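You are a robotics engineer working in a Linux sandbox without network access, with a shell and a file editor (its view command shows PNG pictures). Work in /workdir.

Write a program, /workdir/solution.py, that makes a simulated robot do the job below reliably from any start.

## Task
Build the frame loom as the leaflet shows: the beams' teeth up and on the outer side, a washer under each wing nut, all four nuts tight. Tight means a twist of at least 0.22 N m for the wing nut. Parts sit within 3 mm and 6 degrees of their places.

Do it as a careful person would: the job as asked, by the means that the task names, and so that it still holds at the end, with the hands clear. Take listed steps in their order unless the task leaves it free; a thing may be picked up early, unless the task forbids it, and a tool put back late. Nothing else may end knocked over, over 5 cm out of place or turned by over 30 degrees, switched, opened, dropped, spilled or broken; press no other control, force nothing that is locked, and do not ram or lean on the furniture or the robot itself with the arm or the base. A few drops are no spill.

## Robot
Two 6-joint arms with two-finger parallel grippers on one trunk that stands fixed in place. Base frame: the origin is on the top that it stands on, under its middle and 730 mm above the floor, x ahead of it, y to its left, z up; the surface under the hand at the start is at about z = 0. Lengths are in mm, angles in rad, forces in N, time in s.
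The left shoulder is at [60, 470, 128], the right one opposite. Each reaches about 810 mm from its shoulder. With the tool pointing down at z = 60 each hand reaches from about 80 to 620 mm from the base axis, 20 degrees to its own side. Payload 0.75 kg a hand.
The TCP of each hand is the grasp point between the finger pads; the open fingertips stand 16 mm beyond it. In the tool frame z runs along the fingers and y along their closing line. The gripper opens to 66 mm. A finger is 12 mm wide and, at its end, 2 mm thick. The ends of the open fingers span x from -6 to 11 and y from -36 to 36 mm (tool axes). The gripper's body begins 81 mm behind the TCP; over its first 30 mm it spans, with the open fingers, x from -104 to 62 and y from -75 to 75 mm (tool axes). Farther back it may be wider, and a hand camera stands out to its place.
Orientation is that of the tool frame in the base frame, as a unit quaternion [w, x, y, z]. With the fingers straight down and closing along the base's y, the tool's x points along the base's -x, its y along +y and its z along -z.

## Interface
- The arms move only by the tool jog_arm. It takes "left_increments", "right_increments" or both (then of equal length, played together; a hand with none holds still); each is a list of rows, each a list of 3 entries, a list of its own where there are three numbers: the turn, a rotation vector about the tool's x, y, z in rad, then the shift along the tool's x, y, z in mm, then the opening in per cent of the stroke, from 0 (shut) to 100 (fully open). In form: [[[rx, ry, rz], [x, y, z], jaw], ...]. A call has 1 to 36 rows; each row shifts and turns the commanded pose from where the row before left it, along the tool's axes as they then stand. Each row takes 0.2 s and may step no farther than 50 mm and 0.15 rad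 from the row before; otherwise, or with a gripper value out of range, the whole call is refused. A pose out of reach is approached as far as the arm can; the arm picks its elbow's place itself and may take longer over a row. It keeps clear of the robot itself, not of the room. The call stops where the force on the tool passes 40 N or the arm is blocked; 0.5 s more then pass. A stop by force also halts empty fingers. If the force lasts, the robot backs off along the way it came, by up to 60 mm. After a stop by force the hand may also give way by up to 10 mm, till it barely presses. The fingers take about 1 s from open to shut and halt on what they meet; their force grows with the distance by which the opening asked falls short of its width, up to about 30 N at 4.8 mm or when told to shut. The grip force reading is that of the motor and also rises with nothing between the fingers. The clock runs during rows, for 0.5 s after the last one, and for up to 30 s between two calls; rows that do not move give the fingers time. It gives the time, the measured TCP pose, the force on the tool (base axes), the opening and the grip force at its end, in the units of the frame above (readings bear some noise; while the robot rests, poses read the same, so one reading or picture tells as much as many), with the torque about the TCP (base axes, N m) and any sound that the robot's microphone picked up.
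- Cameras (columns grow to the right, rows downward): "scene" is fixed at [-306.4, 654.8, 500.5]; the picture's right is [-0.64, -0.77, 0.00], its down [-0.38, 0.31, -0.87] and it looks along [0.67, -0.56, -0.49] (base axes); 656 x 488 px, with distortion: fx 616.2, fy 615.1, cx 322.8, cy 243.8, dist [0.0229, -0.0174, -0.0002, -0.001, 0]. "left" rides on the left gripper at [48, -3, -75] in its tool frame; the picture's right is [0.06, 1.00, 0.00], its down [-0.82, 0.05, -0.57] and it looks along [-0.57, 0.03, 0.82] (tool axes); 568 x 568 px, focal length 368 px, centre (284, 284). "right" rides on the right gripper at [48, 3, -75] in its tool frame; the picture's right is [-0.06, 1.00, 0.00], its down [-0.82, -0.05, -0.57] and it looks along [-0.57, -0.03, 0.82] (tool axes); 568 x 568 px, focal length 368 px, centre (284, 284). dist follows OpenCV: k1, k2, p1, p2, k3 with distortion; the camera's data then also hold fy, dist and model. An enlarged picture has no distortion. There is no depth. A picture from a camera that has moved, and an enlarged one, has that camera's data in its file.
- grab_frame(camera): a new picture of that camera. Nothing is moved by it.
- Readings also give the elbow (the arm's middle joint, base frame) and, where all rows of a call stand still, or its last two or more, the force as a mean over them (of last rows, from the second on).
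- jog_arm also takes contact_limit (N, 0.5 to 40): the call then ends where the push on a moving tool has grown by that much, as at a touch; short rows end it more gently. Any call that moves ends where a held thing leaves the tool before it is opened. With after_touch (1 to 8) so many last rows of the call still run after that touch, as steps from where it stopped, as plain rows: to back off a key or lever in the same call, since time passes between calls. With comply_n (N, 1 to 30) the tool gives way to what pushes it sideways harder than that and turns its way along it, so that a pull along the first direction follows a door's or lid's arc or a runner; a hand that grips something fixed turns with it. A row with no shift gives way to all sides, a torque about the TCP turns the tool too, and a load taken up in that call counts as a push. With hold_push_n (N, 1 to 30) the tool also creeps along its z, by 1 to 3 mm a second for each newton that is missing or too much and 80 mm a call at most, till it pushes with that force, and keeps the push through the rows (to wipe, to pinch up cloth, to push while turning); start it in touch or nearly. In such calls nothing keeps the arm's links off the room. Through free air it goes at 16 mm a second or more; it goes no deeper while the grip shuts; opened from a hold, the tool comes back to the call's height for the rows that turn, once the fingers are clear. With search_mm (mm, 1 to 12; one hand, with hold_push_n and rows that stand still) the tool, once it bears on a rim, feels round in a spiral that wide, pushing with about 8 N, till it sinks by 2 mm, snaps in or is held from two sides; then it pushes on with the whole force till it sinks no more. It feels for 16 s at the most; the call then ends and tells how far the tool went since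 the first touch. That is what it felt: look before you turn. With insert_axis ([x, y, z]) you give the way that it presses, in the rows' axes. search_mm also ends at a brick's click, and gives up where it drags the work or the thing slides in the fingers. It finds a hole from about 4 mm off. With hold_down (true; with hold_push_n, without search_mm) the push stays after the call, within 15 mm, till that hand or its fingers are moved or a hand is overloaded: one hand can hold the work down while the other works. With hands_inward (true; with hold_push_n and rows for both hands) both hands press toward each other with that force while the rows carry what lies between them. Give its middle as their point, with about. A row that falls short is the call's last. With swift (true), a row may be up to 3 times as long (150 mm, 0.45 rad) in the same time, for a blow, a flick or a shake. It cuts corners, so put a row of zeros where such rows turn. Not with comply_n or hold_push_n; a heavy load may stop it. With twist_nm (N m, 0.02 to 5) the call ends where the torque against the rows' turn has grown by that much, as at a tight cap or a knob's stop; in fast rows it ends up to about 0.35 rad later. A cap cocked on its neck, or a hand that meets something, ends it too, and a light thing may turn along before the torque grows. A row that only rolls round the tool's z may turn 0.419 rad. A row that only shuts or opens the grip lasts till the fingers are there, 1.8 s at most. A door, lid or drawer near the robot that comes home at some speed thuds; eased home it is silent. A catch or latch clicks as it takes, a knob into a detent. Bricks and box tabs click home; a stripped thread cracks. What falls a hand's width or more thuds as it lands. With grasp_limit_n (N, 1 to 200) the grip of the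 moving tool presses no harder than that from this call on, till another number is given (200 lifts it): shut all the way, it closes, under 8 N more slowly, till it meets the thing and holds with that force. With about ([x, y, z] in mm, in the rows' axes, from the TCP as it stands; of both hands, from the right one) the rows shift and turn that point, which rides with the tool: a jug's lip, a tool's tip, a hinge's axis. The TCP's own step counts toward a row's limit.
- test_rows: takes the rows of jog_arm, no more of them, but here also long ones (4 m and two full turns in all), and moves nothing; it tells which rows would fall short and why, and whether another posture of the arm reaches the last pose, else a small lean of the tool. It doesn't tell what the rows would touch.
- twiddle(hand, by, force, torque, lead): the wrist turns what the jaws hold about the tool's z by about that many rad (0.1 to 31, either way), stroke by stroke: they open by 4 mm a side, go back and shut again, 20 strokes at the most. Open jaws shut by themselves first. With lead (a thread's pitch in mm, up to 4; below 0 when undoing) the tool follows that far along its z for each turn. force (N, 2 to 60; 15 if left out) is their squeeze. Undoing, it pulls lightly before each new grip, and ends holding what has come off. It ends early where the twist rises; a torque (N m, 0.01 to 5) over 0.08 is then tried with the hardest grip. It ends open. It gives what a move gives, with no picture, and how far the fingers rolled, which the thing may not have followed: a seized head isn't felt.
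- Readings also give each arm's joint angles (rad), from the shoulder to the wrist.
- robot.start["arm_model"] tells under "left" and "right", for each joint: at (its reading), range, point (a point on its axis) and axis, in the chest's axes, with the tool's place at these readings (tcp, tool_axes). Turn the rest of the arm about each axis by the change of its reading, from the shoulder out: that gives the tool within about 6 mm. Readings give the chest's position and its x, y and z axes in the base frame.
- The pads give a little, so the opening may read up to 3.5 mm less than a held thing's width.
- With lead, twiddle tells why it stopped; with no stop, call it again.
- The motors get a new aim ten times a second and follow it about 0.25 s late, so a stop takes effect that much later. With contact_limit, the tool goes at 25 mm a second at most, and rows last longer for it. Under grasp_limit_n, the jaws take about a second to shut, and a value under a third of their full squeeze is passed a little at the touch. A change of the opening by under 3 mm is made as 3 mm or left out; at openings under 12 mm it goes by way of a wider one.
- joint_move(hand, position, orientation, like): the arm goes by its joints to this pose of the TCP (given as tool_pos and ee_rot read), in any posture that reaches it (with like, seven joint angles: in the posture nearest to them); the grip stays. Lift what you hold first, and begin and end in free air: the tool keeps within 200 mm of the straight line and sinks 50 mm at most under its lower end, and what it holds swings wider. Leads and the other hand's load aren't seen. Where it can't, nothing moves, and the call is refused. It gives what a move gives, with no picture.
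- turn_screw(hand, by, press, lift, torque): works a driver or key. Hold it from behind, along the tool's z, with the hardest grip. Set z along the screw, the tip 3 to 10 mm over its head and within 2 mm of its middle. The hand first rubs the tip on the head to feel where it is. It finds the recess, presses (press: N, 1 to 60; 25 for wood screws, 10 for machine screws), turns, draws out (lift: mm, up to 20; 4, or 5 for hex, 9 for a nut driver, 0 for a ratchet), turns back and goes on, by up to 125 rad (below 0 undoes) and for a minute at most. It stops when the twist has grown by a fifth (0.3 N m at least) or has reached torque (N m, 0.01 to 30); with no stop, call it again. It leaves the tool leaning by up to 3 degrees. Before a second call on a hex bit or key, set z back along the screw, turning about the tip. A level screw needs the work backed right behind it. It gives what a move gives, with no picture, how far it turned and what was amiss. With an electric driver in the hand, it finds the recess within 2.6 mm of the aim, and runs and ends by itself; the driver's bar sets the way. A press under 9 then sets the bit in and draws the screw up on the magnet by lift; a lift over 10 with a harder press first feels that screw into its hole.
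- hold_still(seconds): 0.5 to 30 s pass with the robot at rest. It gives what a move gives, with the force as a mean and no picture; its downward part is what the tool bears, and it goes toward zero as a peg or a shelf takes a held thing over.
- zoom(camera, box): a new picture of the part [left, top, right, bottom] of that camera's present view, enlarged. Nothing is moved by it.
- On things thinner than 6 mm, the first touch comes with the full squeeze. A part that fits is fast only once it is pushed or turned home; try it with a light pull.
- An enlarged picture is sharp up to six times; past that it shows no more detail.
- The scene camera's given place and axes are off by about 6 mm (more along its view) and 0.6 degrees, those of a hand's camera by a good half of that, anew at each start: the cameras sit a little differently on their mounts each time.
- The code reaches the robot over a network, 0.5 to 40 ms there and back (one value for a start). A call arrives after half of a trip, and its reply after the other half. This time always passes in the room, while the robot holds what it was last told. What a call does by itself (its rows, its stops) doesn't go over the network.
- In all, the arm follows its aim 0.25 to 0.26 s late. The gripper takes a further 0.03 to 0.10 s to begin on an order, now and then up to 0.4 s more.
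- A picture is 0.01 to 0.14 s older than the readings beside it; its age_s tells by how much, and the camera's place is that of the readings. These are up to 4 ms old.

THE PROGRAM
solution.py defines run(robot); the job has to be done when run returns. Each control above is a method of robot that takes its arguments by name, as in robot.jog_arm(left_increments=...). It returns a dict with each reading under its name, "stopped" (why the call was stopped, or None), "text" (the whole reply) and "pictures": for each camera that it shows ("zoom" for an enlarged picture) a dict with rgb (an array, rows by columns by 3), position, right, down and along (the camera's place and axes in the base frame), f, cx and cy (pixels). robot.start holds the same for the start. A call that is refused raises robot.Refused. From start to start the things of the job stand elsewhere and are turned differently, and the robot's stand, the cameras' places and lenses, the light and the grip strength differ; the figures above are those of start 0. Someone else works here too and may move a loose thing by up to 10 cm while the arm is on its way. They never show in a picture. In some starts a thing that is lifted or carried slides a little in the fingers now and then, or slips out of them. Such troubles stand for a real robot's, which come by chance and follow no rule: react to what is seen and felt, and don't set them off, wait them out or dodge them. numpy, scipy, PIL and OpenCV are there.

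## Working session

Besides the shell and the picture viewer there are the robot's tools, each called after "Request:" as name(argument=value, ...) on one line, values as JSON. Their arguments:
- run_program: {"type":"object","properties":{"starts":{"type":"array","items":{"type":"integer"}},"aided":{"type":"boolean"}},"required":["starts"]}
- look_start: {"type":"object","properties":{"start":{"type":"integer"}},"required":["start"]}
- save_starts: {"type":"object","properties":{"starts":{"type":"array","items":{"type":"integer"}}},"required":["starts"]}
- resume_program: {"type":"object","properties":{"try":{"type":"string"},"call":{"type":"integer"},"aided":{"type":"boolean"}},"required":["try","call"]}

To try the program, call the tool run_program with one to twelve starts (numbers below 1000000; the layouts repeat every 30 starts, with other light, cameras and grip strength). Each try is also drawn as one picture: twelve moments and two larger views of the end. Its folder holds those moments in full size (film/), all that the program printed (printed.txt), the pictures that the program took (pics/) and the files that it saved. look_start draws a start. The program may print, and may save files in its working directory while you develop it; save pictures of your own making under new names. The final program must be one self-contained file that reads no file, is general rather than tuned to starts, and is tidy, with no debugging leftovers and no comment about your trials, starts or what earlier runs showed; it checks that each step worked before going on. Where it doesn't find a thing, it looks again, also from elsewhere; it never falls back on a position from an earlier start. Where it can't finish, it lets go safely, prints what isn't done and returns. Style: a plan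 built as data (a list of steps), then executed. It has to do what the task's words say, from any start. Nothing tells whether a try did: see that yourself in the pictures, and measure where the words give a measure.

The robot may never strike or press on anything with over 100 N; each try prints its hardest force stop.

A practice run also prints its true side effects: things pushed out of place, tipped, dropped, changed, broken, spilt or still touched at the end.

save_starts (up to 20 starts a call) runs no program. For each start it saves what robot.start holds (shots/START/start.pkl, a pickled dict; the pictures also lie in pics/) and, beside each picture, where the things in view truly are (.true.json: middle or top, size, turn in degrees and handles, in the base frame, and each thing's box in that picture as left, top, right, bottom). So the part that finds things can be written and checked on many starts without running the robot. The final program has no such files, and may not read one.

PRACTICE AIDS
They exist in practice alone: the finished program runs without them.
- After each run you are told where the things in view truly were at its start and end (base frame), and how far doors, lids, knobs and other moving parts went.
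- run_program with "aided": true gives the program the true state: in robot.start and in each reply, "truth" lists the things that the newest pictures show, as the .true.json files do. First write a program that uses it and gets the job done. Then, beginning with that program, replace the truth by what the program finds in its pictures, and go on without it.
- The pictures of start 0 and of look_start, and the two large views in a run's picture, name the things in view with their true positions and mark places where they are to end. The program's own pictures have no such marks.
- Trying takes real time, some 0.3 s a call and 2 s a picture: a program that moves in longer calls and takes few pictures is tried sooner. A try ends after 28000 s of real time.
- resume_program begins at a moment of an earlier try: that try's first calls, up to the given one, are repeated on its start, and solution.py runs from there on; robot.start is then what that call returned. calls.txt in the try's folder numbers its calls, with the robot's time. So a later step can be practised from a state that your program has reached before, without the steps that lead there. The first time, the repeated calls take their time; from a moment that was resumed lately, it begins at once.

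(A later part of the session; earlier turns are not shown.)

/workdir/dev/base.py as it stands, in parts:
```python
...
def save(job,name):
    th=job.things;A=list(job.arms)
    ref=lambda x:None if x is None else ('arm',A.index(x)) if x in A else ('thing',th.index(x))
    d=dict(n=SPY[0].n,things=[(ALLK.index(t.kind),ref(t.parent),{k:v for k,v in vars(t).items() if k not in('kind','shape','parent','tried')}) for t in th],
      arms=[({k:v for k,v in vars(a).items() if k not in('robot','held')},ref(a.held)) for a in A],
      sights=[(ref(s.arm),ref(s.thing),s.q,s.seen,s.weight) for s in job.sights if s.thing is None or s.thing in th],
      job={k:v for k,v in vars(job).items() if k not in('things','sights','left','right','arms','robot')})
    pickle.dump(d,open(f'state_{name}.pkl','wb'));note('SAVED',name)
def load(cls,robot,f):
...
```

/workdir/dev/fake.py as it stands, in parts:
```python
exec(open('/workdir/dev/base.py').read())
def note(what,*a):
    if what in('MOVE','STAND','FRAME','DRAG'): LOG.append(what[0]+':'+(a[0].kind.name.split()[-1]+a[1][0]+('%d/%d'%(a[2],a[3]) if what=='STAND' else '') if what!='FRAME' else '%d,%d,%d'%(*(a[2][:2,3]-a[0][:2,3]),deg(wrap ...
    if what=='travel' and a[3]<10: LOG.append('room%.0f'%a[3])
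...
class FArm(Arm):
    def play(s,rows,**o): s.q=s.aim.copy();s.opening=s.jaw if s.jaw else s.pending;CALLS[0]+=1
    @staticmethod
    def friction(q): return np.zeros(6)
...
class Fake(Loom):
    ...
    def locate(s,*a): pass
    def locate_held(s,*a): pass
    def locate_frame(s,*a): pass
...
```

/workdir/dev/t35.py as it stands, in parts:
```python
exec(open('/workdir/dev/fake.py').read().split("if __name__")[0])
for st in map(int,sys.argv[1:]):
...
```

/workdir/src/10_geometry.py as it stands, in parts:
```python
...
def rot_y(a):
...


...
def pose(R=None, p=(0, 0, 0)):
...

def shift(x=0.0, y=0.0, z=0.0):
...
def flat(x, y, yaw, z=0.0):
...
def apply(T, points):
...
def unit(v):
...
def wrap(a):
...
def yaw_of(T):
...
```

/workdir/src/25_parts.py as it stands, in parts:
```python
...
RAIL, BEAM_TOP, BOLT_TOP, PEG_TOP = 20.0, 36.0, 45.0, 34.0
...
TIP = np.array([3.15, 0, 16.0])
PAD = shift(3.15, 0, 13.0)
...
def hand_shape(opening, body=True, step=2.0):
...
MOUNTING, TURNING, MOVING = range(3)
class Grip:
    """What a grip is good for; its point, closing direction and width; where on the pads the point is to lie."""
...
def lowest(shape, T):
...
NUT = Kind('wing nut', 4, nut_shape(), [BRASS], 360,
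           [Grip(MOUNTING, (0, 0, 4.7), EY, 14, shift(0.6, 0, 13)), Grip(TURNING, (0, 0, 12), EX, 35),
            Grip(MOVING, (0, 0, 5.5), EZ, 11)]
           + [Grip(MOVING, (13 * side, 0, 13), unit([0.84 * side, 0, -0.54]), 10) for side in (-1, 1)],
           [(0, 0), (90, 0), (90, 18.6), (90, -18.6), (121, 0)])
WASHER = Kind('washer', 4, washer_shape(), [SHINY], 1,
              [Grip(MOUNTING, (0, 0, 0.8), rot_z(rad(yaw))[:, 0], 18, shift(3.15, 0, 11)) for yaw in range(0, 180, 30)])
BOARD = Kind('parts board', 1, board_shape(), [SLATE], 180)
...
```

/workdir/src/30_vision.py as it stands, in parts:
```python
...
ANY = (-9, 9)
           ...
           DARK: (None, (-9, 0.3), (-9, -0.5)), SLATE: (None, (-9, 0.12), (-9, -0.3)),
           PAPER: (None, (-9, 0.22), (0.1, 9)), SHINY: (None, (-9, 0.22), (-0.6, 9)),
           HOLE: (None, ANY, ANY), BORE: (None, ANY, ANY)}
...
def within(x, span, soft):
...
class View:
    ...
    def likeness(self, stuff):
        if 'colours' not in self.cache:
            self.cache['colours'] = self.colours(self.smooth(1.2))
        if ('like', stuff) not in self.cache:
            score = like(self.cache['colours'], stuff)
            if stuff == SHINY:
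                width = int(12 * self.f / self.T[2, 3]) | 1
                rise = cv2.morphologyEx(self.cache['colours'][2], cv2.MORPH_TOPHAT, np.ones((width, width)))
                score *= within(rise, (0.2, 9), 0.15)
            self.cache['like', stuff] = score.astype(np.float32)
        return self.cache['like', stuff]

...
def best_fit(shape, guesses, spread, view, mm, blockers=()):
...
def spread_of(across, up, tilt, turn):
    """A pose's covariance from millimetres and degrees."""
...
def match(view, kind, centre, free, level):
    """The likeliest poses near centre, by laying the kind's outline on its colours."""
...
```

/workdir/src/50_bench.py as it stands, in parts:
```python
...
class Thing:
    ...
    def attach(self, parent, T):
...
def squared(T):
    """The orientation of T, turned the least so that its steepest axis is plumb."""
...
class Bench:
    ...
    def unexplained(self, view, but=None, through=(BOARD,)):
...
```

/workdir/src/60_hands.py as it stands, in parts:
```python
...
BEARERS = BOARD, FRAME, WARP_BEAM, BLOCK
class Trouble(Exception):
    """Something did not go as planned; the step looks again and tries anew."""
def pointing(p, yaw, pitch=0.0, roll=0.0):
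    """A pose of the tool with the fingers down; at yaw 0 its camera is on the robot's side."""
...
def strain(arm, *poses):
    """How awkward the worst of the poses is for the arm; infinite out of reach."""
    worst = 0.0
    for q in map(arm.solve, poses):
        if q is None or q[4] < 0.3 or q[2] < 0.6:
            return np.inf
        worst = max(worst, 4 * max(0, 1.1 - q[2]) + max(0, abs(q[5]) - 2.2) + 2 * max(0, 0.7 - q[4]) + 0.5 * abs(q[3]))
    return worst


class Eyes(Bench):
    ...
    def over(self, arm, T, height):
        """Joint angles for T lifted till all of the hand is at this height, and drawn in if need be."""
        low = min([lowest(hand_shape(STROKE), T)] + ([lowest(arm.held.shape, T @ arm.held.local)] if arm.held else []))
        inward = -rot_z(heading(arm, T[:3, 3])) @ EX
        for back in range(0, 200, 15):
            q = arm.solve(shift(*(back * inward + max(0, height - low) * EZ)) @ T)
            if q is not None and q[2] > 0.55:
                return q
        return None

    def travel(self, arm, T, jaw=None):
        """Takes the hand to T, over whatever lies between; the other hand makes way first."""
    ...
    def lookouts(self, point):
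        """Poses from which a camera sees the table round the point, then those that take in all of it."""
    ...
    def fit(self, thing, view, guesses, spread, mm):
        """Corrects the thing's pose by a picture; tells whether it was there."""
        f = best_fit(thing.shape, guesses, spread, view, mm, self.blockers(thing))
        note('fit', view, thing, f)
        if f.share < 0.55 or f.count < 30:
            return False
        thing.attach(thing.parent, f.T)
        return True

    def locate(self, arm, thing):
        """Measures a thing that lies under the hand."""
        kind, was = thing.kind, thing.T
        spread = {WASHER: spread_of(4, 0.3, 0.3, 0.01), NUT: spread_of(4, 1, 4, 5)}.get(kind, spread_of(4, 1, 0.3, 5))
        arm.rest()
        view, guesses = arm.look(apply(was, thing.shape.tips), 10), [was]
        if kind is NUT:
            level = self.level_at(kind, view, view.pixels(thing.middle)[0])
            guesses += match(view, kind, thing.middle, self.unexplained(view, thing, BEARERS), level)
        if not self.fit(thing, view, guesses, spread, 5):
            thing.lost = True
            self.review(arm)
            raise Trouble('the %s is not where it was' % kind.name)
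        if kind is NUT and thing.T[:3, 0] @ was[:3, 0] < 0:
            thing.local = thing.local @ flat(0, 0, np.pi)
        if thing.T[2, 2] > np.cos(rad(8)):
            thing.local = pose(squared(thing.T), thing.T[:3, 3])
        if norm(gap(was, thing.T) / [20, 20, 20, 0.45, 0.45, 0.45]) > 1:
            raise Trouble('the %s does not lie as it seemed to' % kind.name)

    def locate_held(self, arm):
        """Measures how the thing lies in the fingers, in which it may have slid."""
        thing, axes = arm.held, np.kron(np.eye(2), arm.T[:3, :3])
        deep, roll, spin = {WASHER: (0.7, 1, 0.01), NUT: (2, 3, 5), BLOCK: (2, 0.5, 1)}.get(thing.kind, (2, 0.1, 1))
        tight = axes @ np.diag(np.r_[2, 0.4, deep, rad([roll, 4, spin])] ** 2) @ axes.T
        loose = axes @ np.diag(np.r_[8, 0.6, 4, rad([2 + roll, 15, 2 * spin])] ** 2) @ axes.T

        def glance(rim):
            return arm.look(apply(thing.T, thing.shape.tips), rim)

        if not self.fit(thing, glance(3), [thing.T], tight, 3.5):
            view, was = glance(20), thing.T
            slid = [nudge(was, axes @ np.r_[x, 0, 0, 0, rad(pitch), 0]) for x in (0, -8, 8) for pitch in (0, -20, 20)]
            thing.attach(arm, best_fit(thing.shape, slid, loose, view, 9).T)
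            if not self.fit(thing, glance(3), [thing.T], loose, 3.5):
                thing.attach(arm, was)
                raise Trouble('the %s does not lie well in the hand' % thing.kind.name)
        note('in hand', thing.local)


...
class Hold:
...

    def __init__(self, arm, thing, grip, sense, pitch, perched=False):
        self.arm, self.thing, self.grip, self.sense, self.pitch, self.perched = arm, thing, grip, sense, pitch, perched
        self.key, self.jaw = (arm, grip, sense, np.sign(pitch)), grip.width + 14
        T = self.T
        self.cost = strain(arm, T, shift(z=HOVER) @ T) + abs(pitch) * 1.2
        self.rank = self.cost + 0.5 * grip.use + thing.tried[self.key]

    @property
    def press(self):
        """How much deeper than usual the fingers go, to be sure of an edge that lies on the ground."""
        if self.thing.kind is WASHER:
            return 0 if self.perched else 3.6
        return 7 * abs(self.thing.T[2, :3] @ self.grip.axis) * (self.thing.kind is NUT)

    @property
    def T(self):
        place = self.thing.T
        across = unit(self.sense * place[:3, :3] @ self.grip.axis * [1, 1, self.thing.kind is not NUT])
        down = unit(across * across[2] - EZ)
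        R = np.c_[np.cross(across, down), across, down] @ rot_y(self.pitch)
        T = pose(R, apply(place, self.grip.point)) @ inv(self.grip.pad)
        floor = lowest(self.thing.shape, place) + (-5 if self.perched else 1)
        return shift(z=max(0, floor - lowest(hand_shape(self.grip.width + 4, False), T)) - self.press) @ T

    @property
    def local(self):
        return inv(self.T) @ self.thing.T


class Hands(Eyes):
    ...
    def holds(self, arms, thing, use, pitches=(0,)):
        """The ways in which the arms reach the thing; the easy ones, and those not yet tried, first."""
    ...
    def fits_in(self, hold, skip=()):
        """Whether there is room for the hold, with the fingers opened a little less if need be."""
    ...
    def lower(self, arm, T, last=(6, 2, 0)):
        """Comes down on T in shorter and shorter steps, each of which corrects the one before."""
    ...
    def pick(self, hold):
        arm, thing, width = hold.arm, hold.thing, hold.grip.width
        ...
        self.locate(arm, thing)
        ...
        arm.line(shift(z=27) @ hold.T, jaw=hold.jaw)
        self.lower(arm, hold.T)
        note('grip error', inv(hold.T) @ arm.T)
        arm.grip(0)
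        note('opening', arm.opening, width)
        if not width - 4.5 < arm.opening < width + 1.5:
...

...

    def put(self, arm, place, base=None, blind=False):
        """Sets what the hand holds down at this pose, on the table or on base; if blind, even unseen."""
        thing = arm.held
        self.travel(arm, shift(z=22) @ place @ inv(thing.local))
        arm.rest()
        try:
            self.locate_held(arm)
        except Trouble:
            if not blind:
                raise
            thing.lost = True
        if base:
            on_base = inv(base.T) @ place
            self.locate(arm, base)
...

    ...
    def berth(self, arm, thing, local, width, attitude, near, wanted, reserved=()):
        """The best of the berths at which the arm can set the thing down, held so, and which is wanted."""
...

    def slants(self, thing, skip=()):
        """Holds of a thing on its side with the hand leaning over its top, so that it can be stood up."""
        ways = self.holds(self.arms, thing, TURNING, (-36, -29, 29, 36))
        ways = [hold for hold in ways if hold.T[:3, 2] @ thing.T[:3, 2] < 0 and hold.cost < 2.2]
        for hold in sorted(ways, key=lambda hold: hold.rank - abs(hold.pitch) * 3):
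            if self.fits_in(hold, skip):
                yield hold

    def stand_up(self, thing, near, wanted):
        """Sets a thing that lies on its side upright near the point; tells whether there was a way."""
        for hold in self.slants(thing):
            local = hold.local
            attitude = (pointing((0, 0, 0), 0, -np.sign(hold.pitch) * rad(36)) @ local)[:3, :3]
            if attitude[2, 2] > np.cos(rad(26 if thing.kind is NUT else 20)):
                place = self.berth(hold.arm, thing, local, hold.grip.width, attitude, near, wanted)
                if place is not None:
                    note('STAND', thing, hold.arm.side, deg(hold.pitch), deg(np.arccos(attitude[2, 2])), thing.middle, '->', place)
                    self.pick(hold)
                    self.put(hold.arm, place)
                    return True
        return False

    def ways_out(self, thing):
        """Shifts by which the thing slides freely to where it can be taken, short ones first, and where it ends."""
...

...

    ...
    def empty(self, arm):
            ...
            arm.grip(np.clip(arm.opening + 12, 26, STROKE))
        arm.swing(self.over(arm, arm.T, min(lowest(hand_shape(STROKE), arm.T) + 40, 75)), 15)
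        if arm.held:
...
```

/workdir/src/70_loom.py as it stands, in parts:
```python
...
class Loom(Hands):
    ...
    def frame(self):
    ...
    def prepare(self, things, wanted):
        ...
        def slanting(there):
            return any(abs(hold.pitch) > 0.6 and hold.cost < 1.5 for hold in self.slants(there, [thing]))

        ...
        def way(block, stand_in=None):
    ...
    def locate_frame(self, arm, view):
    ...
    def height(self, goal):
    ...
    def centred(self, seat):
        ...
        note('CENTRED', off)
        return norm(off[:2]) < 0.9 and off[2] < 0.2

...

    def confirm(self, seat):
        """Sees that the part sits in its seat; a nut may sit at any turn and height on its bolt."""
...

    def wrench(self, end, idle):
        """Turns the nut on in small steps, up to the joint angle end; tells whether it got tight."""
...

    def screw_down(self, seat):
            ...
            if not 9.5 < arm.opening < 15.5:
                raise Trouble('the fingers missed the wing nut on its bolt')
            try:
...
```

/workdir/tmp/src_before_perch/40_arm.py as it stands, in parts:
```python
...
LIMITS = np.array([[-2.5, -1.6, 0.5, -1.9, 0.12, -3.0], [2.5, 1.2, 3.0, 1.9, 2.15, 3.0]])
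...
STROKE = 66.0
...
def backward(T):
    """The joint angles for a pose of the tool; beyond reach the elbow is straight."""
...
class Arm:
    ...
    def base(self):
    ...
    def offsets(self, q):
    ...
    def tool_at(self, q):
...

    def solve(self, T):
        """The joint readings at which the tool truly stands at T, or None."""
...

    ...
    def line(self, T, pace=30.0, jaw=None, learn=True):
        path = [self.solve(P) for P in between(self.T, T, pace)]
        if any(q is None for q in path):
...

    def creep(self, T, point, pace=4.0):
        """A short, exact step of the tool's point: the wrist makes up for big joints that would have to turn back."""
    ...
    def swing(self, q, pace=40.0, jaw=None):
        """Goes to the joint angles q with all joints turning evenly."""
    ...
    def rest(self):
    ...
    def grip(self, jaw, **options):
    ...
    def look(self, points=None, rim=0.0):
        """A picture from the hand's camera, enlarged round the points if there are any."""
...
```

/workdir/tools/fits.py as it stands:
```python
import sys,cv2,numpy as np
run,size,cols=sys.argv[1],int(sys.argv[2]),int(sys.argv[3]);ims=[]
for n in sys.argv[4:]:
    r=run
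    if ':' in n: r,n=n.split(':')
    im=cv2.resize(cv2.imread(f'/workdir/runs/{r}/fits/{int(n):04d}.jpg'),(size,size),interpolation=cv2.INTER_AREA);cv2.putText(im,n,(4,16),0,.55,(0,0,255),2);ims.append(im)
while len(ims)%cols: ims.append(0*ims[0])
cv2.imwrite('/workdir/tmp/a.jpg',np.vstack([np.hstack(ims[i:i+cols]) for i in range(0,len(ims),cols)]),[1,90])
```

```bash
cd /workdir && python3 - <<'E'
import glob,cv2,numpy as np,os
ims=[]
for n in (105,132,346): ims.append(cv2.resize(cv2.imread(f'runs/022_start16/fits/{n:04d}.jpg'),(440,440)))
cv2.imwrite('tmp/a.jpg',np.hstack(ims))
E
grep -h "CENTRED\|PECK wing" runs/022_start1[125]/log.txt | awk '/PECK/{printf "%s ",$8} /CENTRED/{printf "%s %s %s; ",$4,$5,$6}'; echo;  grep -v "creep\|travel" runs/022_start15/log.txt | cut -c1-130 | awk '/STEP wing nut 2/{f=1} /STEP lease/{f=0} f' | grep -v "STROKE\|TWIST\|SAVED\|fit frame\|ALIGN\|PECK\|CENTRED\|CONFIRM" | sed 's/ t[0-9]* / /; s/wing nut//g'
```

```text
2.40 [-0.08 0.49 -2.30]; 1.16 [-0.49 0.95 -2.11]; -0.48 [-0.04 0.91 0.09]; 0.42 [-0.33 0.56 -1.04]; 1.19 [-0.19 -0.06 -0.98]; 0.77 [-0.10 0.01 -1.03]; 2.22 [-0.03 0.37 -1.92]; 0.57 [-0.39 -0.01 -1.10]; 0.80 [-0.12 -0.03 -0.76]; 0.80 [-0.25 0.25 -1.55]; 1.68 [-0.06 0.30 -1.11]; 1.88 [0.12 0.09 -1.77]; 0.83 [-0.15 0.39 -1.17]; 0.65 [-0.09 -0.23 -0.98]; 
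914 STEP  2
914 MOVE  right [400.74 -116.09 15.03] -> (468.1 -191.2 7.0|85.7 32.2 32.2)
918 fit  share 0.65 156 [0.05 1.38 -0.82 -4.85 -6.49 8.47]
923 grip error (0.9 -0.0 1.0|-0.1 -0.1 -0.5)
924 opening 12.30 35
926 TROUBLE  2 the fingers missed the 
929 MOVE  right [400.38 -113.39 14.98] -> (499.6 -81.1 7.0|89.7 -8.0 -8.0)
932 fit  share 0.69 167 [11.29 -1.88 2.60 -13.75 31.85 17.25]
932 TROUBLE  2 the  does not lie as it seemed to
935 MOVE  right [409.41 -113.43 12.37] -> (491.7 -193.0 7.0|37.2 -104.7 -104.7)
938 fit  share 0.98 258 [0.70 0.52 0.07 0.65 2.92 -0.55]
943 grip error (0.5 0.7 -0.2|0.1 -0.1 0.1)
944 opening 11.80 11
950 fit  share 0.72 151 [-0.45 -0.01 0.83 8.54 4.75 -1.60]
950 in hand (2.5 4.0 5.7|3.0 -101.0 148.8)
956 STAND  right 36.00 18.00 [486.00 -186.00 7.00] -> (306.0 -20.8 2.2|0.0 -28.2 -177.8)
962 fit  share 0.71 159 [2.95 3.59 -0.66 -13.96 13.34 0.61]
967 grip error (-0.1 -0.6 -1.0|0.2 -0.1 -0.2)
968 opening 8.40 35
970 TROUBLE  2 the fingers missed the 
973 STAND  right -36.00 20.29 [488.84 -182.51 5.99] -> (271.7 -32.6 2.4|3.4 -25.2 -129.1)
976 fit  share 0.87 217 [10.40 -1.08 -1.76 2.82 -0.49 -24.36]
976 TROUBLE  2 the  does not lie as it seemed to
979 STAND  right -29.00 25.03 [502.60 -181.81 4.58] -> (294.0 -21.8 2.9|-5.4 -35.3 -159.0)
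982 fit  share 0.87 248 [-0.13 0.32 0.27 0.82 -1.90 1.00]
987 grip error (-0.1 0.1 -1.3|-0.3 -0.3 -0.0)
988 opening 33.00 35
993 fit  share 0.92 256 [0.29 -0.42 0.70 -0.61 -4.47 -2.81]
993 in hand (-8.4 0.2 17.8|-78.9 98.2 -49.8)
1004 fit  share 0.84 233 [1.16 -1.09 0.24 0.83 0.14 -179.32]
1009 grip error (-0.5 -1.3 0.6|-0.0 0.2 -0.2)
1010 opening 12.90 14
1014 fit  share 0.87 215 [0.27 0.05 -0.13 -0.14 -0.00 -0.23]
1014 in hand (1.1 -0.0 16.7|-0.5 180.0 0.0)
1023 fit  share 0.76 188 [0.16 0.50 0.14 -0.31 -0.31 -2.45]
1023 in hand (0.8 0.4 16.6|-4.3 179.7 0.6)
1031 fit  share 0.71 207 [-0.20 0.15 0.02 -0.03 -1.16 -0.01]
1098 fit  share 0.73 232 [-0.02 -0.06 0.01 0.34 0.66 -0.01]
1098 STEP  3
1098 MOVE  right [278.61 -154.64 7.01] -> (254.5 -153.1 7.0|58.6 -83.7 -83.7)
1102 fit  share 0.84 212 [0.32 1.96 -1.14 0.74 -0.28 0.82]
1107 grip error (0.7 -1.0 0.2|0.0 0.5 0.0)
1108 opening 8.70 10
1113 fit  share 1.00 72 [-0.90 0.39 1.41 -1.93 -1.29 3.26]
1113 in hand (-14.9 4.0 13.1|-70.1 57.2 -32.2)
1119 STAND  right 36.00 18.00 [246.00 -150.00 7.00] -> (306.0 -20.8 2.2|0.0 -28.2 -177.8)
1122 fit  share 0.75 170 [1.92 6.02 -2.61 23.54 -9.79 5.41]
1122 TROUBLE  3 the  does not lie as it seemed to
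1125 STAND  right 36.00 20.32 [247.69 -144.73 4.03] -> (307.4 -20.8 2.4|12.9 -28.2 -172.8)
1128 fit  share 0.69 169 [-0.65 -0.14 2.91 -42.20 12.96 -4.76]
1128 TROUBLE  3 the  does not lie as it seemed to
1131 STAND  right 36.00 19.96 [247.19 -144.37 6.99] -> (306.1 -21.1 2.3|-3.7 -28.1 -158.9)
1134 fit  share 0.74 175 [0.07 0.20 -0.53 0.33 -0.04 0.05]
1139 grip error (0.7 -0.7 -1.7|0.1 0.2 0.1)
1140 opening 0.00 35
1142 TROUBLE  3 the fingers missed the 
1145 STAND  right -36.00 19.90 [247.26 -144.17 6.48] -> (306.1 -21.1 2.3|-3.7 -28.1 -159.2)
1148 fit  share 0.88 203 [13.63 11.29 -7.46 76.56 60.17 -50.75]
1148 TROUBLE  3 the  does not lie as it seemed to
1151 MOVE  right [269.43 -135.70 8.32] -> (270.0 -30.0 0.0|-0.0 0.0 173.3)
1154 fit  share 0.72 207 [-1.13 0.30 0.52 -0.17 1.32 -0.23]
1159 grip error (0.6 0.2 0.6|0.5 -0.0 -0.0)
1160 opening 12.90 14
1165 fit  share 0.82 201 [0.81 -0.51 -0.26 -0.73 0.49 -0.16]
1165 in hand (0.4 -0.4 17.1|-179.6 -0.1 1.2)
1176 fit  share 0.88 252 [-0.31 -0.11 0.46 -0.42 -0.48 0.02]
1181 grip error (-0.4 0.1 1.3|-0.1 0.3 -0.2)
1182 opening 12.90 14
1186 fit  share 0.74 183 [0.19 0.19 0.06 -0.44 -0.12 0.01]
1186 in hand (0.9 0.0 16.4|-1.0 179.9 0.6)
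1195 fit  share 0.73 179 [-0.00 0.21 -0.40 -0.19 -0.47 -0.09]
1195 in hand (0.8 0.1 16.8|-1.1 179.7 1.3)
1203 fit  share 0.87 256 [0.28 0.11 0.18 0.46 -0.55 -0.00]
1278 fit  share 0.72 225 [-0.20 0.02 -0.05 -0.72 1.11 0.01]
1278 STEP  4
1278 DRAG  right [464.26 -130.68 7.05] [20.00 0.00 0.00]
1282 fit  share 0.76 167 [-1.32 0.95 0.22 -6.22 5.86 -12.53]
1289 STAND  right -29.00 25.00 [484.26 -130.68 7.00] -> (273.3 -31.9 3.0|15.1 -26.1 -117.8)
1292 fit  share 0.86 254 [-16.16 0.38 -8.69 -117.24 -19.79 120.37]
1292 TROUBLE  4 the  does not lie as it seemed to
1295 MOVE  right [476.71 -127.68 7.31] -> (270.0 -30.0 0.0|-0.0 -0.0 2.0)
1298 fit  share 0.72 210 [0.10 0.17 0.55 -1.23 0.61 -0.16]
1303 grip error (0.1 0.2 -1.2|0.0 -0.1 0.0)
1304 opening 12.90 14
1309 fit  share 0.85 209 [-0.66 0.19 -0.61 0.16 -0.02 0.06]
1309 in hand (-0.2 -0.2 18.4|-179.8 0.1 0.0)
1320 fit  share 0.72 197 [-0.28 -1.98 0.38 -0.07 -0.72 0.13]
1325 grip error (0.3 -0.3 0.7|0.0 -0.1 0.1)
1326 opening 12.90 14
1331 fit  share 0.92 221 [-0.31 -0.17 0.09 -0.55 1.07 0.34]
1331 in hand (0.6 0.2 16.4|179.2 -0.4 -1.6)
1350 fit  share 0.91 218 [-0.29 -0.15 -0.27 -0.38 0.94 -0.58]
1350 in hand (0.8 0.5 16.7|178.4 0.5 -2.6)
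1358 fit  share 0.72 216 [0.18 0.25 0.12 1.23 0.10 0.02]
1434 fit  share 0.74 229 [-0.45 -0.12 -0.02 -1.21 1.13 -0.02]
```

View /workdir/tmp/a.jpg

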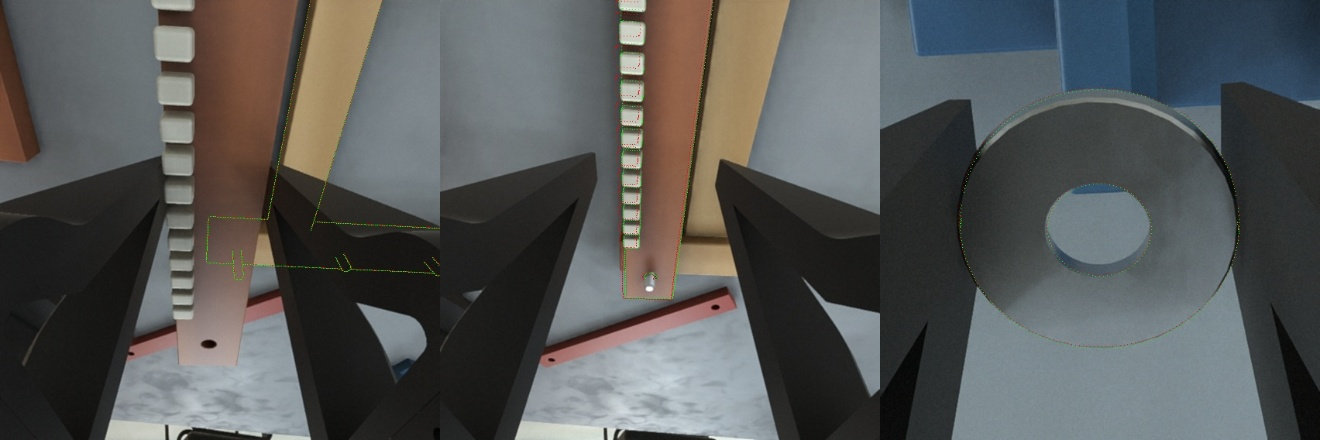

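```bash
cd /workdir && python3 tools/fits.py 022_start15 330 4 918 962 982 993 1113 1122 1128 1134; for s in 11 12; do grep -v "creep\|travel" runs/022_start$s/log.txt | cut -c1-130 | grep -B5 "missed" | sed 's/ t[0-9]* / /; s/wing nut//g'; done
```

```text
1050 TROUBLE  3 the  does not lie as it seemed to
1053 STAND  right -36.00 18.43 [484.99 -179.52 14.31] -> (200.8 -6.0 2.2|17.8 -12.4 -110.5)
1056 fit  share 0.85 232 [-0.17 0.60 -0.31 0.01 -0.06 -0.53]
1061 grip error (-1.7 -0.1 -1.1|0.0 -0.3 0.3)
1062 opening 12.20 35
1064 TROUBLE  3 the fingers missed the 
1252 in hand (20.5 1.7 5.6|-81.2 -15.6 67.8)
1258 STAND  right -36.00 18.00 [558.00 -186.00 7.00] -> (272.4 -7.4 2.2|10.9 -18.8 -118.8)
1263 fit  share 0.83 233 [2.04 0.20 -0.63 -14.25 8.42 1.53]
1268 grip error (-1.6 -0.3 -1.3|-0.1 -0.1 -0.4)
1269 opening 0.00 35
1271 TROUBLE  4 the fingers missed the 
```

View /workdir/tmp/a.jpg

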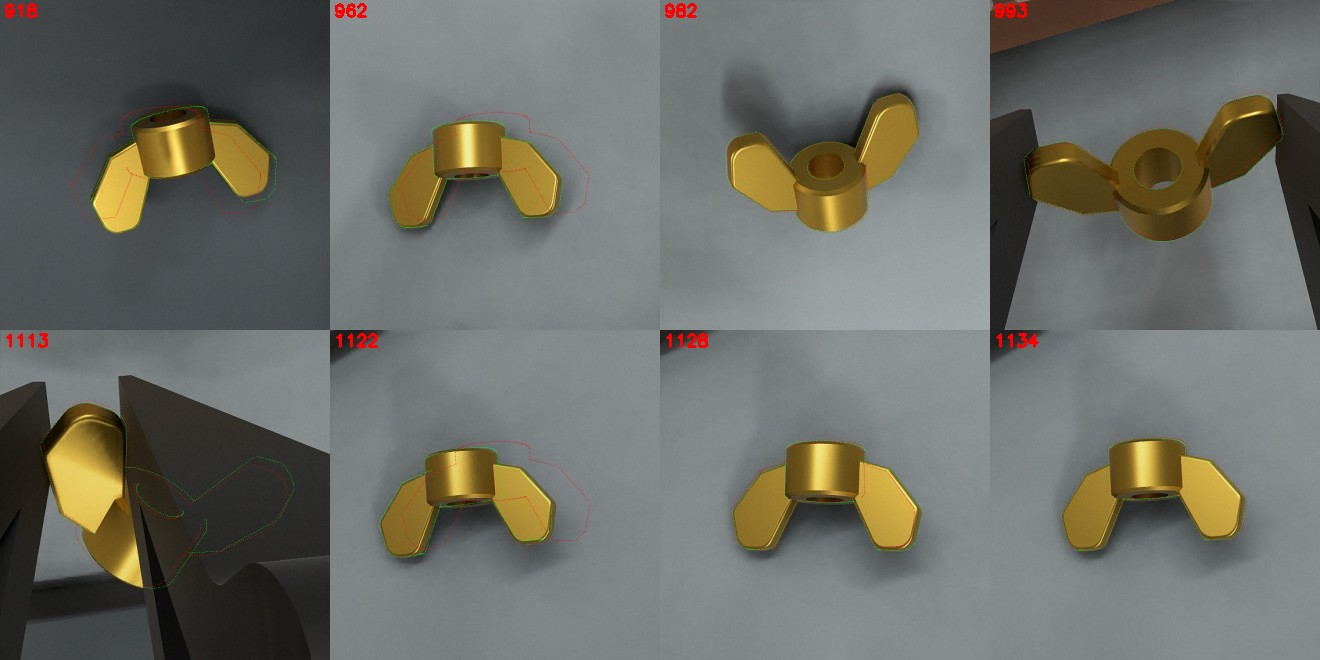

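```bash
cd /workdir && cat > tools/sub.py <<'E'
def sub(p,pairs):
    p='/workdir/'+p;s=open(p).read()
    for a,b in pairs:
        assert s.count(a)==1,(p,a,s.count(a))
        s=s.replace(a,b)
    open(p,'w').write(s)
def cut(p,a,b,new):
    p='/workdir/'+p;s=open(p).read();i=s.index(a);j=s.index(b,i) if b else len(s)
    open(p,'w').write(s[:i]+new+s[j:])
E
cat > /tmp/e.py <<'E'
exec(open('/workdir/tools/sub.py').read())
sub('src/25_parts.py',[("Grip(MOVING, (13 * side, 0, 13)","Grip(TURNING, (13 * side, 0, 13)"),(", 18, shift(3.15, 0, 11)) for yaw",", 18) for yaw")])
sub('src/30_vision.py',[("SHINY: (None, (-9, 0.22), (-0.6, 9))","SHINY: (None, (-9, 0.22), ANY)"),
("score *= within(rise, (0.2, 9), 0.15)","score *= within(rise, (0.2, 9), 0.15) * within(self.cache['colours'][2], (-0.6, 9), 0.2)")])
cut('src/40_arm.py',"    def solve(self","    @staticmethod",'''    def solve(self, T, slack=0.0):
        """The joint readings at which the tool truly stands at T, or None; they may be cut short by slack."""
        true = backward(inv(self.base) @ T)
        q = true - self.offsets(true - self.offsets(true))
        q[5] = self.q[5] + wrap(q[5] - self.q[5]) if abs(q[5]) > 3 else q[5]
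        return np.clip(q, *LIMITS) if (abs(np.clip(q, *LIMITS) - q) <= slack).all() else None

''')
sub('src/40_arm.py',[("path = [self.solve(P) for P in between","path = [self.solve(P, 0.05) for P in between")])
sub('src/60_hands.py',[
("if q is None or q[4] < 0.3 or q[2] < 0.6:","if q is None or q[4] < 0.3 or q[2] < 0.6 or abs(q[5]) > 2.9:"),
("q = arm.solve(shift(*(back * inward + max(0, height - low) * EZ)) @ T)","q = arm.solve(shift(*(back * inward + max(0, height - low) * EZ)) @ T, 0.3)"),
("""        spread = {WASHER: spread_of(4, 0.3, 0.3, 0.01), NUT: spread_of(4, 1, 4, 5)}.get(kind, spread_of(4, 1, 0.3, 5))
""","""        spread = spread_of(4, *{WASHER: (0.1, 0.3, 0.01), NUT: (0.3, 4, 5)}.get(kind, (1, 0.3, 5)))
"""),
("""            guesses += match(view, kind, thing.middle, self.unexplained(view, thing, BEARERS), level)
""","""            guesses = match(view, kind, thing.middle, self.unexplained(view, thing, BEARERS), level) or guesses
"""),
("{WASHER: (0.7, 1, 0.01), NUT: (2, 3, 5)","{WASHER: (0.15, 1, 0.01), NUT: (2, 3, 5)"),
])
cut('src/60_hands.py',"        self.rank = self.cost + 0.5","    @property\n    def local",'''        self.rank = self.cost + 0.5 * grip.use + thing.tried[self.key]
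        if thing.kind is NUT and not thing.upright:
            touches = apply(thing.T, grip.point + np.outer((-0.5, 0.5), grip.width * grip.axis))
            self.rank += 0.25 * max(0, lowest(thing.shape, thing.T) + 8 - touches[:, 2].min())

    @property
    def press(self):
        """How far the fingertips aim below the ground, to be sure of a washer that lies flat."""
        return 2.6 * (self.thing.kind is WASHER and not self.perched)

    @property
    def T(self):
        thing, place = self.thing, self.thing.T
        across = unit(self.sense * place[:3, :3] @ self.grip.axis * [1, 1, thing.kind is not NUT])
        down = unit(across * across[2] - EZ)
        R = np.c_[np.cross(across, down), across, down] @ rot_y(self.pitch)
        T = pose(R, apply(place, self.grip.point)) @ inv(self.grip.pad)
        sunk = lowest(thing.shape, place) - lowest(hand_shape(self.grip.width + 4, False), T)
        if thing.kind is WASHER:
            return shift(z=(sunk - self.press) * (not self.perched)) @ T
        return shift(z=sunk + 1 if thing.kind is NUT and not thing.upright else max(0, sunk + 1)) @ T

''')
sub('src/60_hands.py',[
("""        self.lower(arm, hold.T)
        note('grip error'""","""        self.lower(arm, hold.T)
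        if hold.perched and abs(arm.T[2, 3] - hold.T[2, 3]) > 1:
            arm.creep(hold.T, TIP)
        note('grip error'"""),
("""    def put(self, arm, place, base=None, blind=False):
        \"\"\"Sets what the hand holds down at this pose, on the table or on base; if blind, even unseen.\"\"\"
""","""    def put(self, arm, place, base=None):
        \"\"\"Sets what the hand holds down at this pose, on the table or on base.\"\"\"
"""),
("""        try:
            self.locate_held(arm)
        except Trouble:
            if not blind:
                raise
            thing.lost = True
""","""        self.locate_held(arm)
"""),
("""        \"\"\"Measures how the thing lies in the fingers, in which it may have slid.\"\"\"""",
 """        \"\"\"Measures how the thing lies in the fingers, in which it may have slid; tells whether it was made out.\"\"\""""),
("""            thing.attach(arm, best_fit(thing.shape, slid, loose, view, 9).T)
""","""            if thing.kind is NUT:
                pad = apply(inv(was) @ arm.T, PAD[:3, 3])
                slid += [was @ shift(*pad) @ flat(0, 0, rad(turn)) @ shift(*-pad) for turn in (-36, -18, 18, 36)]
            thing.attach(arm, best_fit(thing.shape, slid, loose, view, 9).T)
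"""),
("""                raise Trouble('the %s does not lie well in the hand' % thing.kind.name)
        note('in hand', thing.local)
""","""                return False
        note('in hand', thing.local)
        return True
"""),
])
cut('src/60_hands.py',"    def slants(","    def ways_out(",'''    def slants(self, thing, skip=()):
        """Holds of a thing on its side by which it can be stood up, each with the attitude that it then gets."""
        ways = self.holds(self.arms, thing, TURNING, (-36, -29, 29, 36))
        for hold in sorted(ways, key=lambda hold: hold.rank - abs(hold.pitch) * 3):
            R = (pointing((0, 0, 0), 0) @ hold.local)[:3, :3]
            R = rot(unit(np.cross(R[:, 2], EZ)) * min(np.arccos(R[2, 2]), rad(38))) @ R
            if hold.cost < 2.2 and R[2, 2] > np.cos(rad(26 if thing.kind is NUT else 20)) and self.fits_in(hold, skip):
                yield hold, R

    def stand_up(self, thing, near, wanted):
        """Sets a thing that lies on its side upright near the point; tells whether there was a way."""
        for hold, attitude in self.slants(thing):
            place = self.berth(hold.arm, thing, hold.local, hold.grip.width, attitude, near, wanted)
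            if place is not None:
                note('STAND', thing, hold.arm.side, deg(hold.pitch), deg(np.arccos(attitude[2, 2])), 'grip', thing.kind.grips.index(hold.grip), apply(thing.T, hold.grip.point), '->', place)
                self.pick(hold)
                self.put(hold.arm, place)
                return True
        return False

''')
cut('src/60_hands.py',"        arm.swing(self.over(arm, arm.T, min(",None,'''        self.travel(arm, arm.tool_at(self.over(arm, arm.T, min(lowest(hand_shape(STROKE), arm.T) + 40, 75))))
''')
cut('src/60_hands.py',"        self.travel(arm, arm.tool_at(self.over(",None,'''        above = self.over(arm, arm.T, min(lowest(hand_shape(STROKE), arm.T) + 40, 75))
        arm.swing(arm.q - 0.15 * np.eye(6)[1] if above is None else above, 15)
        if arm.held:
            for attitude in squared(thing.T), (pointing((0, 0, 0), 0) @ thing.local)[:3, :3]:
                place = self.berth(arm, thing, thing.local, round(arm.width), attitude, thing.middle, lambda _: True)
                if place is not None:
                    return self.put(arm, place)
            raise Trouble('there is no room to set the %s down' % thing.kind.name)
''')
sub('src/70_loom.py',[
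("return any(abs(hold.pitch) > 0.6 and hold.cost < 1.5 for hold in self.slants(there, [thing]))",
 "return sum(abs(hold.pitch) > 0.6 and hold.cost < 1.5 for hold, _ in self.slants(there, [thing])) > (thing.kind is NUT) * 2"),
("""        self.locate_held(arm)
        self.locate_frame(arm, arm.look(apply(self.frame.T @ place""","""        if not self.locate_held(arm):
            raise Trouble('the %s does not lie well in the hand' % thing.kind.name)
        self.locate_frame(arm, arm.look(apply(self.frame.T @ place"""),
("return norm(off[:2]) < 0.9 and off[2] < 0.2","return norm(off[:2]) < 1.2 and off[2] < -0.55"),
])
cut('src/70_loom.py',"    def confirm(","    def wrench(",'''    def sits(self, arm, seat):
        """Whether the part is seen in its seat from where the hand is; a nut may sit at any turn and height."""
        thing = seat.part
        place = thing.local = min(seat.poses, key=lambda place: norm(gap(place, thing.local)[3:]))
        arm.rest()
        view = arm.look(apply(thing.T, thing.shape.tips), 40 if arm.T[2, 3] < 130 else 300)
        self.locate_frame(arm, view)
        if thing.shape.size < 25:
            view = arm.look(apply(thing.T, thing.shape.tips), 9)
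        if seat.kind is NUT:
            guesses = [thing.T @ flat(0, 0, rad(yaw), up) for yaw in range(0, 180, 30) for up in (0, 5)]
            found = inv(self.frame.T) @ best_fit(thing.shape, guesses, spread_of(0.7, 2, 2, 20), view, 4).T
            place = thing.local = flat(*place[:2, 3], yaw_of(found), min(found[2, 3], BOLT_TOP - 1.5))
        spread = spread_of(1.5, 0.3, 3 if seat.kind is NUT else 0.5, 0.01 if seat.kind is WASHER else 1.5)
        thing.lost = not self.fit(thing, view, [thing.T], spread, 4)
        note('CONFIRM', thing, not thing.lost, inv(place) @ thing.local, place[2, 3])
        if thing.lost or norm(gap(place, thing.local) / [2.5, 2.5, 2.5, 0.1, 0.1, 0.1]) > 1:
            return False
        thing.local = place
        return True

    def confirm(self, seat):
        """Sees that the part sits in its seat, from further off too before it is given up."""
        thing = seat.part
        if norm(apply(self.left.T, TIP) - thing.middle) < 90 and self.sits(self.left, seat):
            return
        for arm, T in self.lookouts(apply(self.frame.T, seat.poses[0][:3, 3]))[:2]:
            self.travel(arm, T, STROKE)
            if self.sits(arm, seat):
                return
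        thing.attach(None, thing.T)
        seat.part = None
        raise Trouble('the %s does not sit in its place' % thing.kind.name)

''')
sub('dev/fake.py',[("def locate_held(s,*a): pass","def locate_held(s,*a): return True"),("('%d/%d'%(a[2],a[3])","('%d/%d/%d'%(a[2],a[3],a[5])")])
sub('dev/base.py',[("note('SAVED',name)","note('SAVED',name,'cpu %.0f rss %.0f'%(time.process_time(),__import__('resource').getrusage(0).ru_maxrss/1e3))")])
E
python3 /tmp/e.py; (python3 dev/fake.py 0 1 2 3 4 5 6 7 8 9 10 11 12 13 14 > /tmp/f1.txt 2>&1 & python3 dev/fake.py 15 16 17 18 19 20 21 22 23 24 25 26 27 28 29 > /tmp/f2.txt 2>&1; wait; cat /tmp/f1.txt /tmp/f2.txt | sed 's/S:nut/S/g; s/F:.* p p p//' | cut -c1-200)
```

```text
0 4s 485  Sr36/22/3 Sr36/22/4 Sr-36/15/1 Sr36/22/3 M:blockr
1 4s 450  Sl-36/15/1 Sr-36/22/3 Sr36/22/4
2 5s 528  Sr-36/15/1 Sr36/22/4 Sr36/22/3 Sr36/15/1 M:blockr
3 4s 487  Sr36/15/1 Sr36/22/4 Sr36/22/4 Sr-36/22/4
4 5s 504  Sr36/22/4 Sr36/22/3 Sr36/15/1 Sr-36/22/3 M:blockr
5 6s 527  Sr36/22/4 Sr-36/22/4 Sr36/15/1 M:nutl Sr-36/15/1 M:blockr
6 6s 496  Sl-36/15/1 Sr36/16/1 Sr36/22/3 Sr36/22/3 M:blockr
7 4s 469  Sl-36/15/1 Sr-36/22/3 Sr-36/22/4 Sr-36/22/4
8 5s 487  Sr-36/22/4 Sr36/22/4 M:nutr Sr-36/22/3 M:stickl M:blockr
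9 5s 464  Sl36/15/1 Sr-36/22/4 Sr-36/15/1
10 5s 464  Sr-36/22/3 Sr36/22/3 M:nutl Sr-36/22/3
11 4s 492  Sr-36/22/4 Sr36/22/3 Sr-36/22/3 Sr36/22/4 M:blockr
12 5s 505  Sr29/22/1 Sr36/16/1 Sr36/22/4 M:nutr Sr36/15/1 M:blockr
13 5s 522  Sr36/22/4 Sr-36/22/4 Sr-36/15/1 M:nutl Sl-36/15/1 M:blockr
14 4s 464  Sl-36/22/4 Sr-36/22/4 Sr36/22/4 Sr36/15/1 M:blockl
15 5s 505  Sr-36/22/3 Sr-36/22/4 Sr36/22/4 D:nutr Sr-36/22/3 M:blockr
16 5s 503  Sr36/22/3 Sr-36/22/3 Sr36/22/4 D:nutr Sr-29/22/1 M:blockl
17 6s 503  Sl-36/15/1 Sr36/22/3 Sr36/22/4 M:nutr Sr36/15/1
18 4s 487  Sl-36/22/4 Sr-36/22/3 Sr-36/22/4 Sr-36/22/4
19 5s 538  Sr36/22/4 Sr36/22/4 M:nutr Sl-36/22/4 M:nutr Sr36/22/3 M:blockr
20 4s 485  Sr36/22/4 Sl-36/22/3 Sr-36/22/4 Sr36/22/3 M:blockl
21 4s 489  Sr36/22/3 Sr36/22/3 Sr-36/22/4 M:blockr
22 5s 523  Sl36/22/4 Sr36/22/3 Sr36/22/3 M:nutr Sr36/22/4 M:blockl M:blockr
23 5s 489  Sl-36/22/3 Sr-29/22/1 Sr-36/22/3 Sr36/22/3 M:blockr
24 5s 527  Sr36/22/3 Sl-36/22/3 Sr36/15/1 Sr36/22/3 M:stickl M:blockr
25 5s 562  Sr29/22/1 Sr36/15/1 Sr36/15/1 M:nutr Sr-36/22/3 M:stickl M:blockr
26 4s 487  Sl36/22/3 Sr36/22/4 Sr-36/22/4 Sr36/22/4 M:blockr
27 4s 486  Sl-36/22/3 Sl-36/15/1 Sr-36/22/4 Sr36/15/1 M:blockr
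28 4s 487  Sr36/22/3 Sr36/22/4 Sr36/16/1 Sr-36/22/3 M:blockr
29 6s 550  Sl36/22/4 Sl-36/22/3 Sr-36/22/3 Sr36/15/1 M:blockl M:blockr
```

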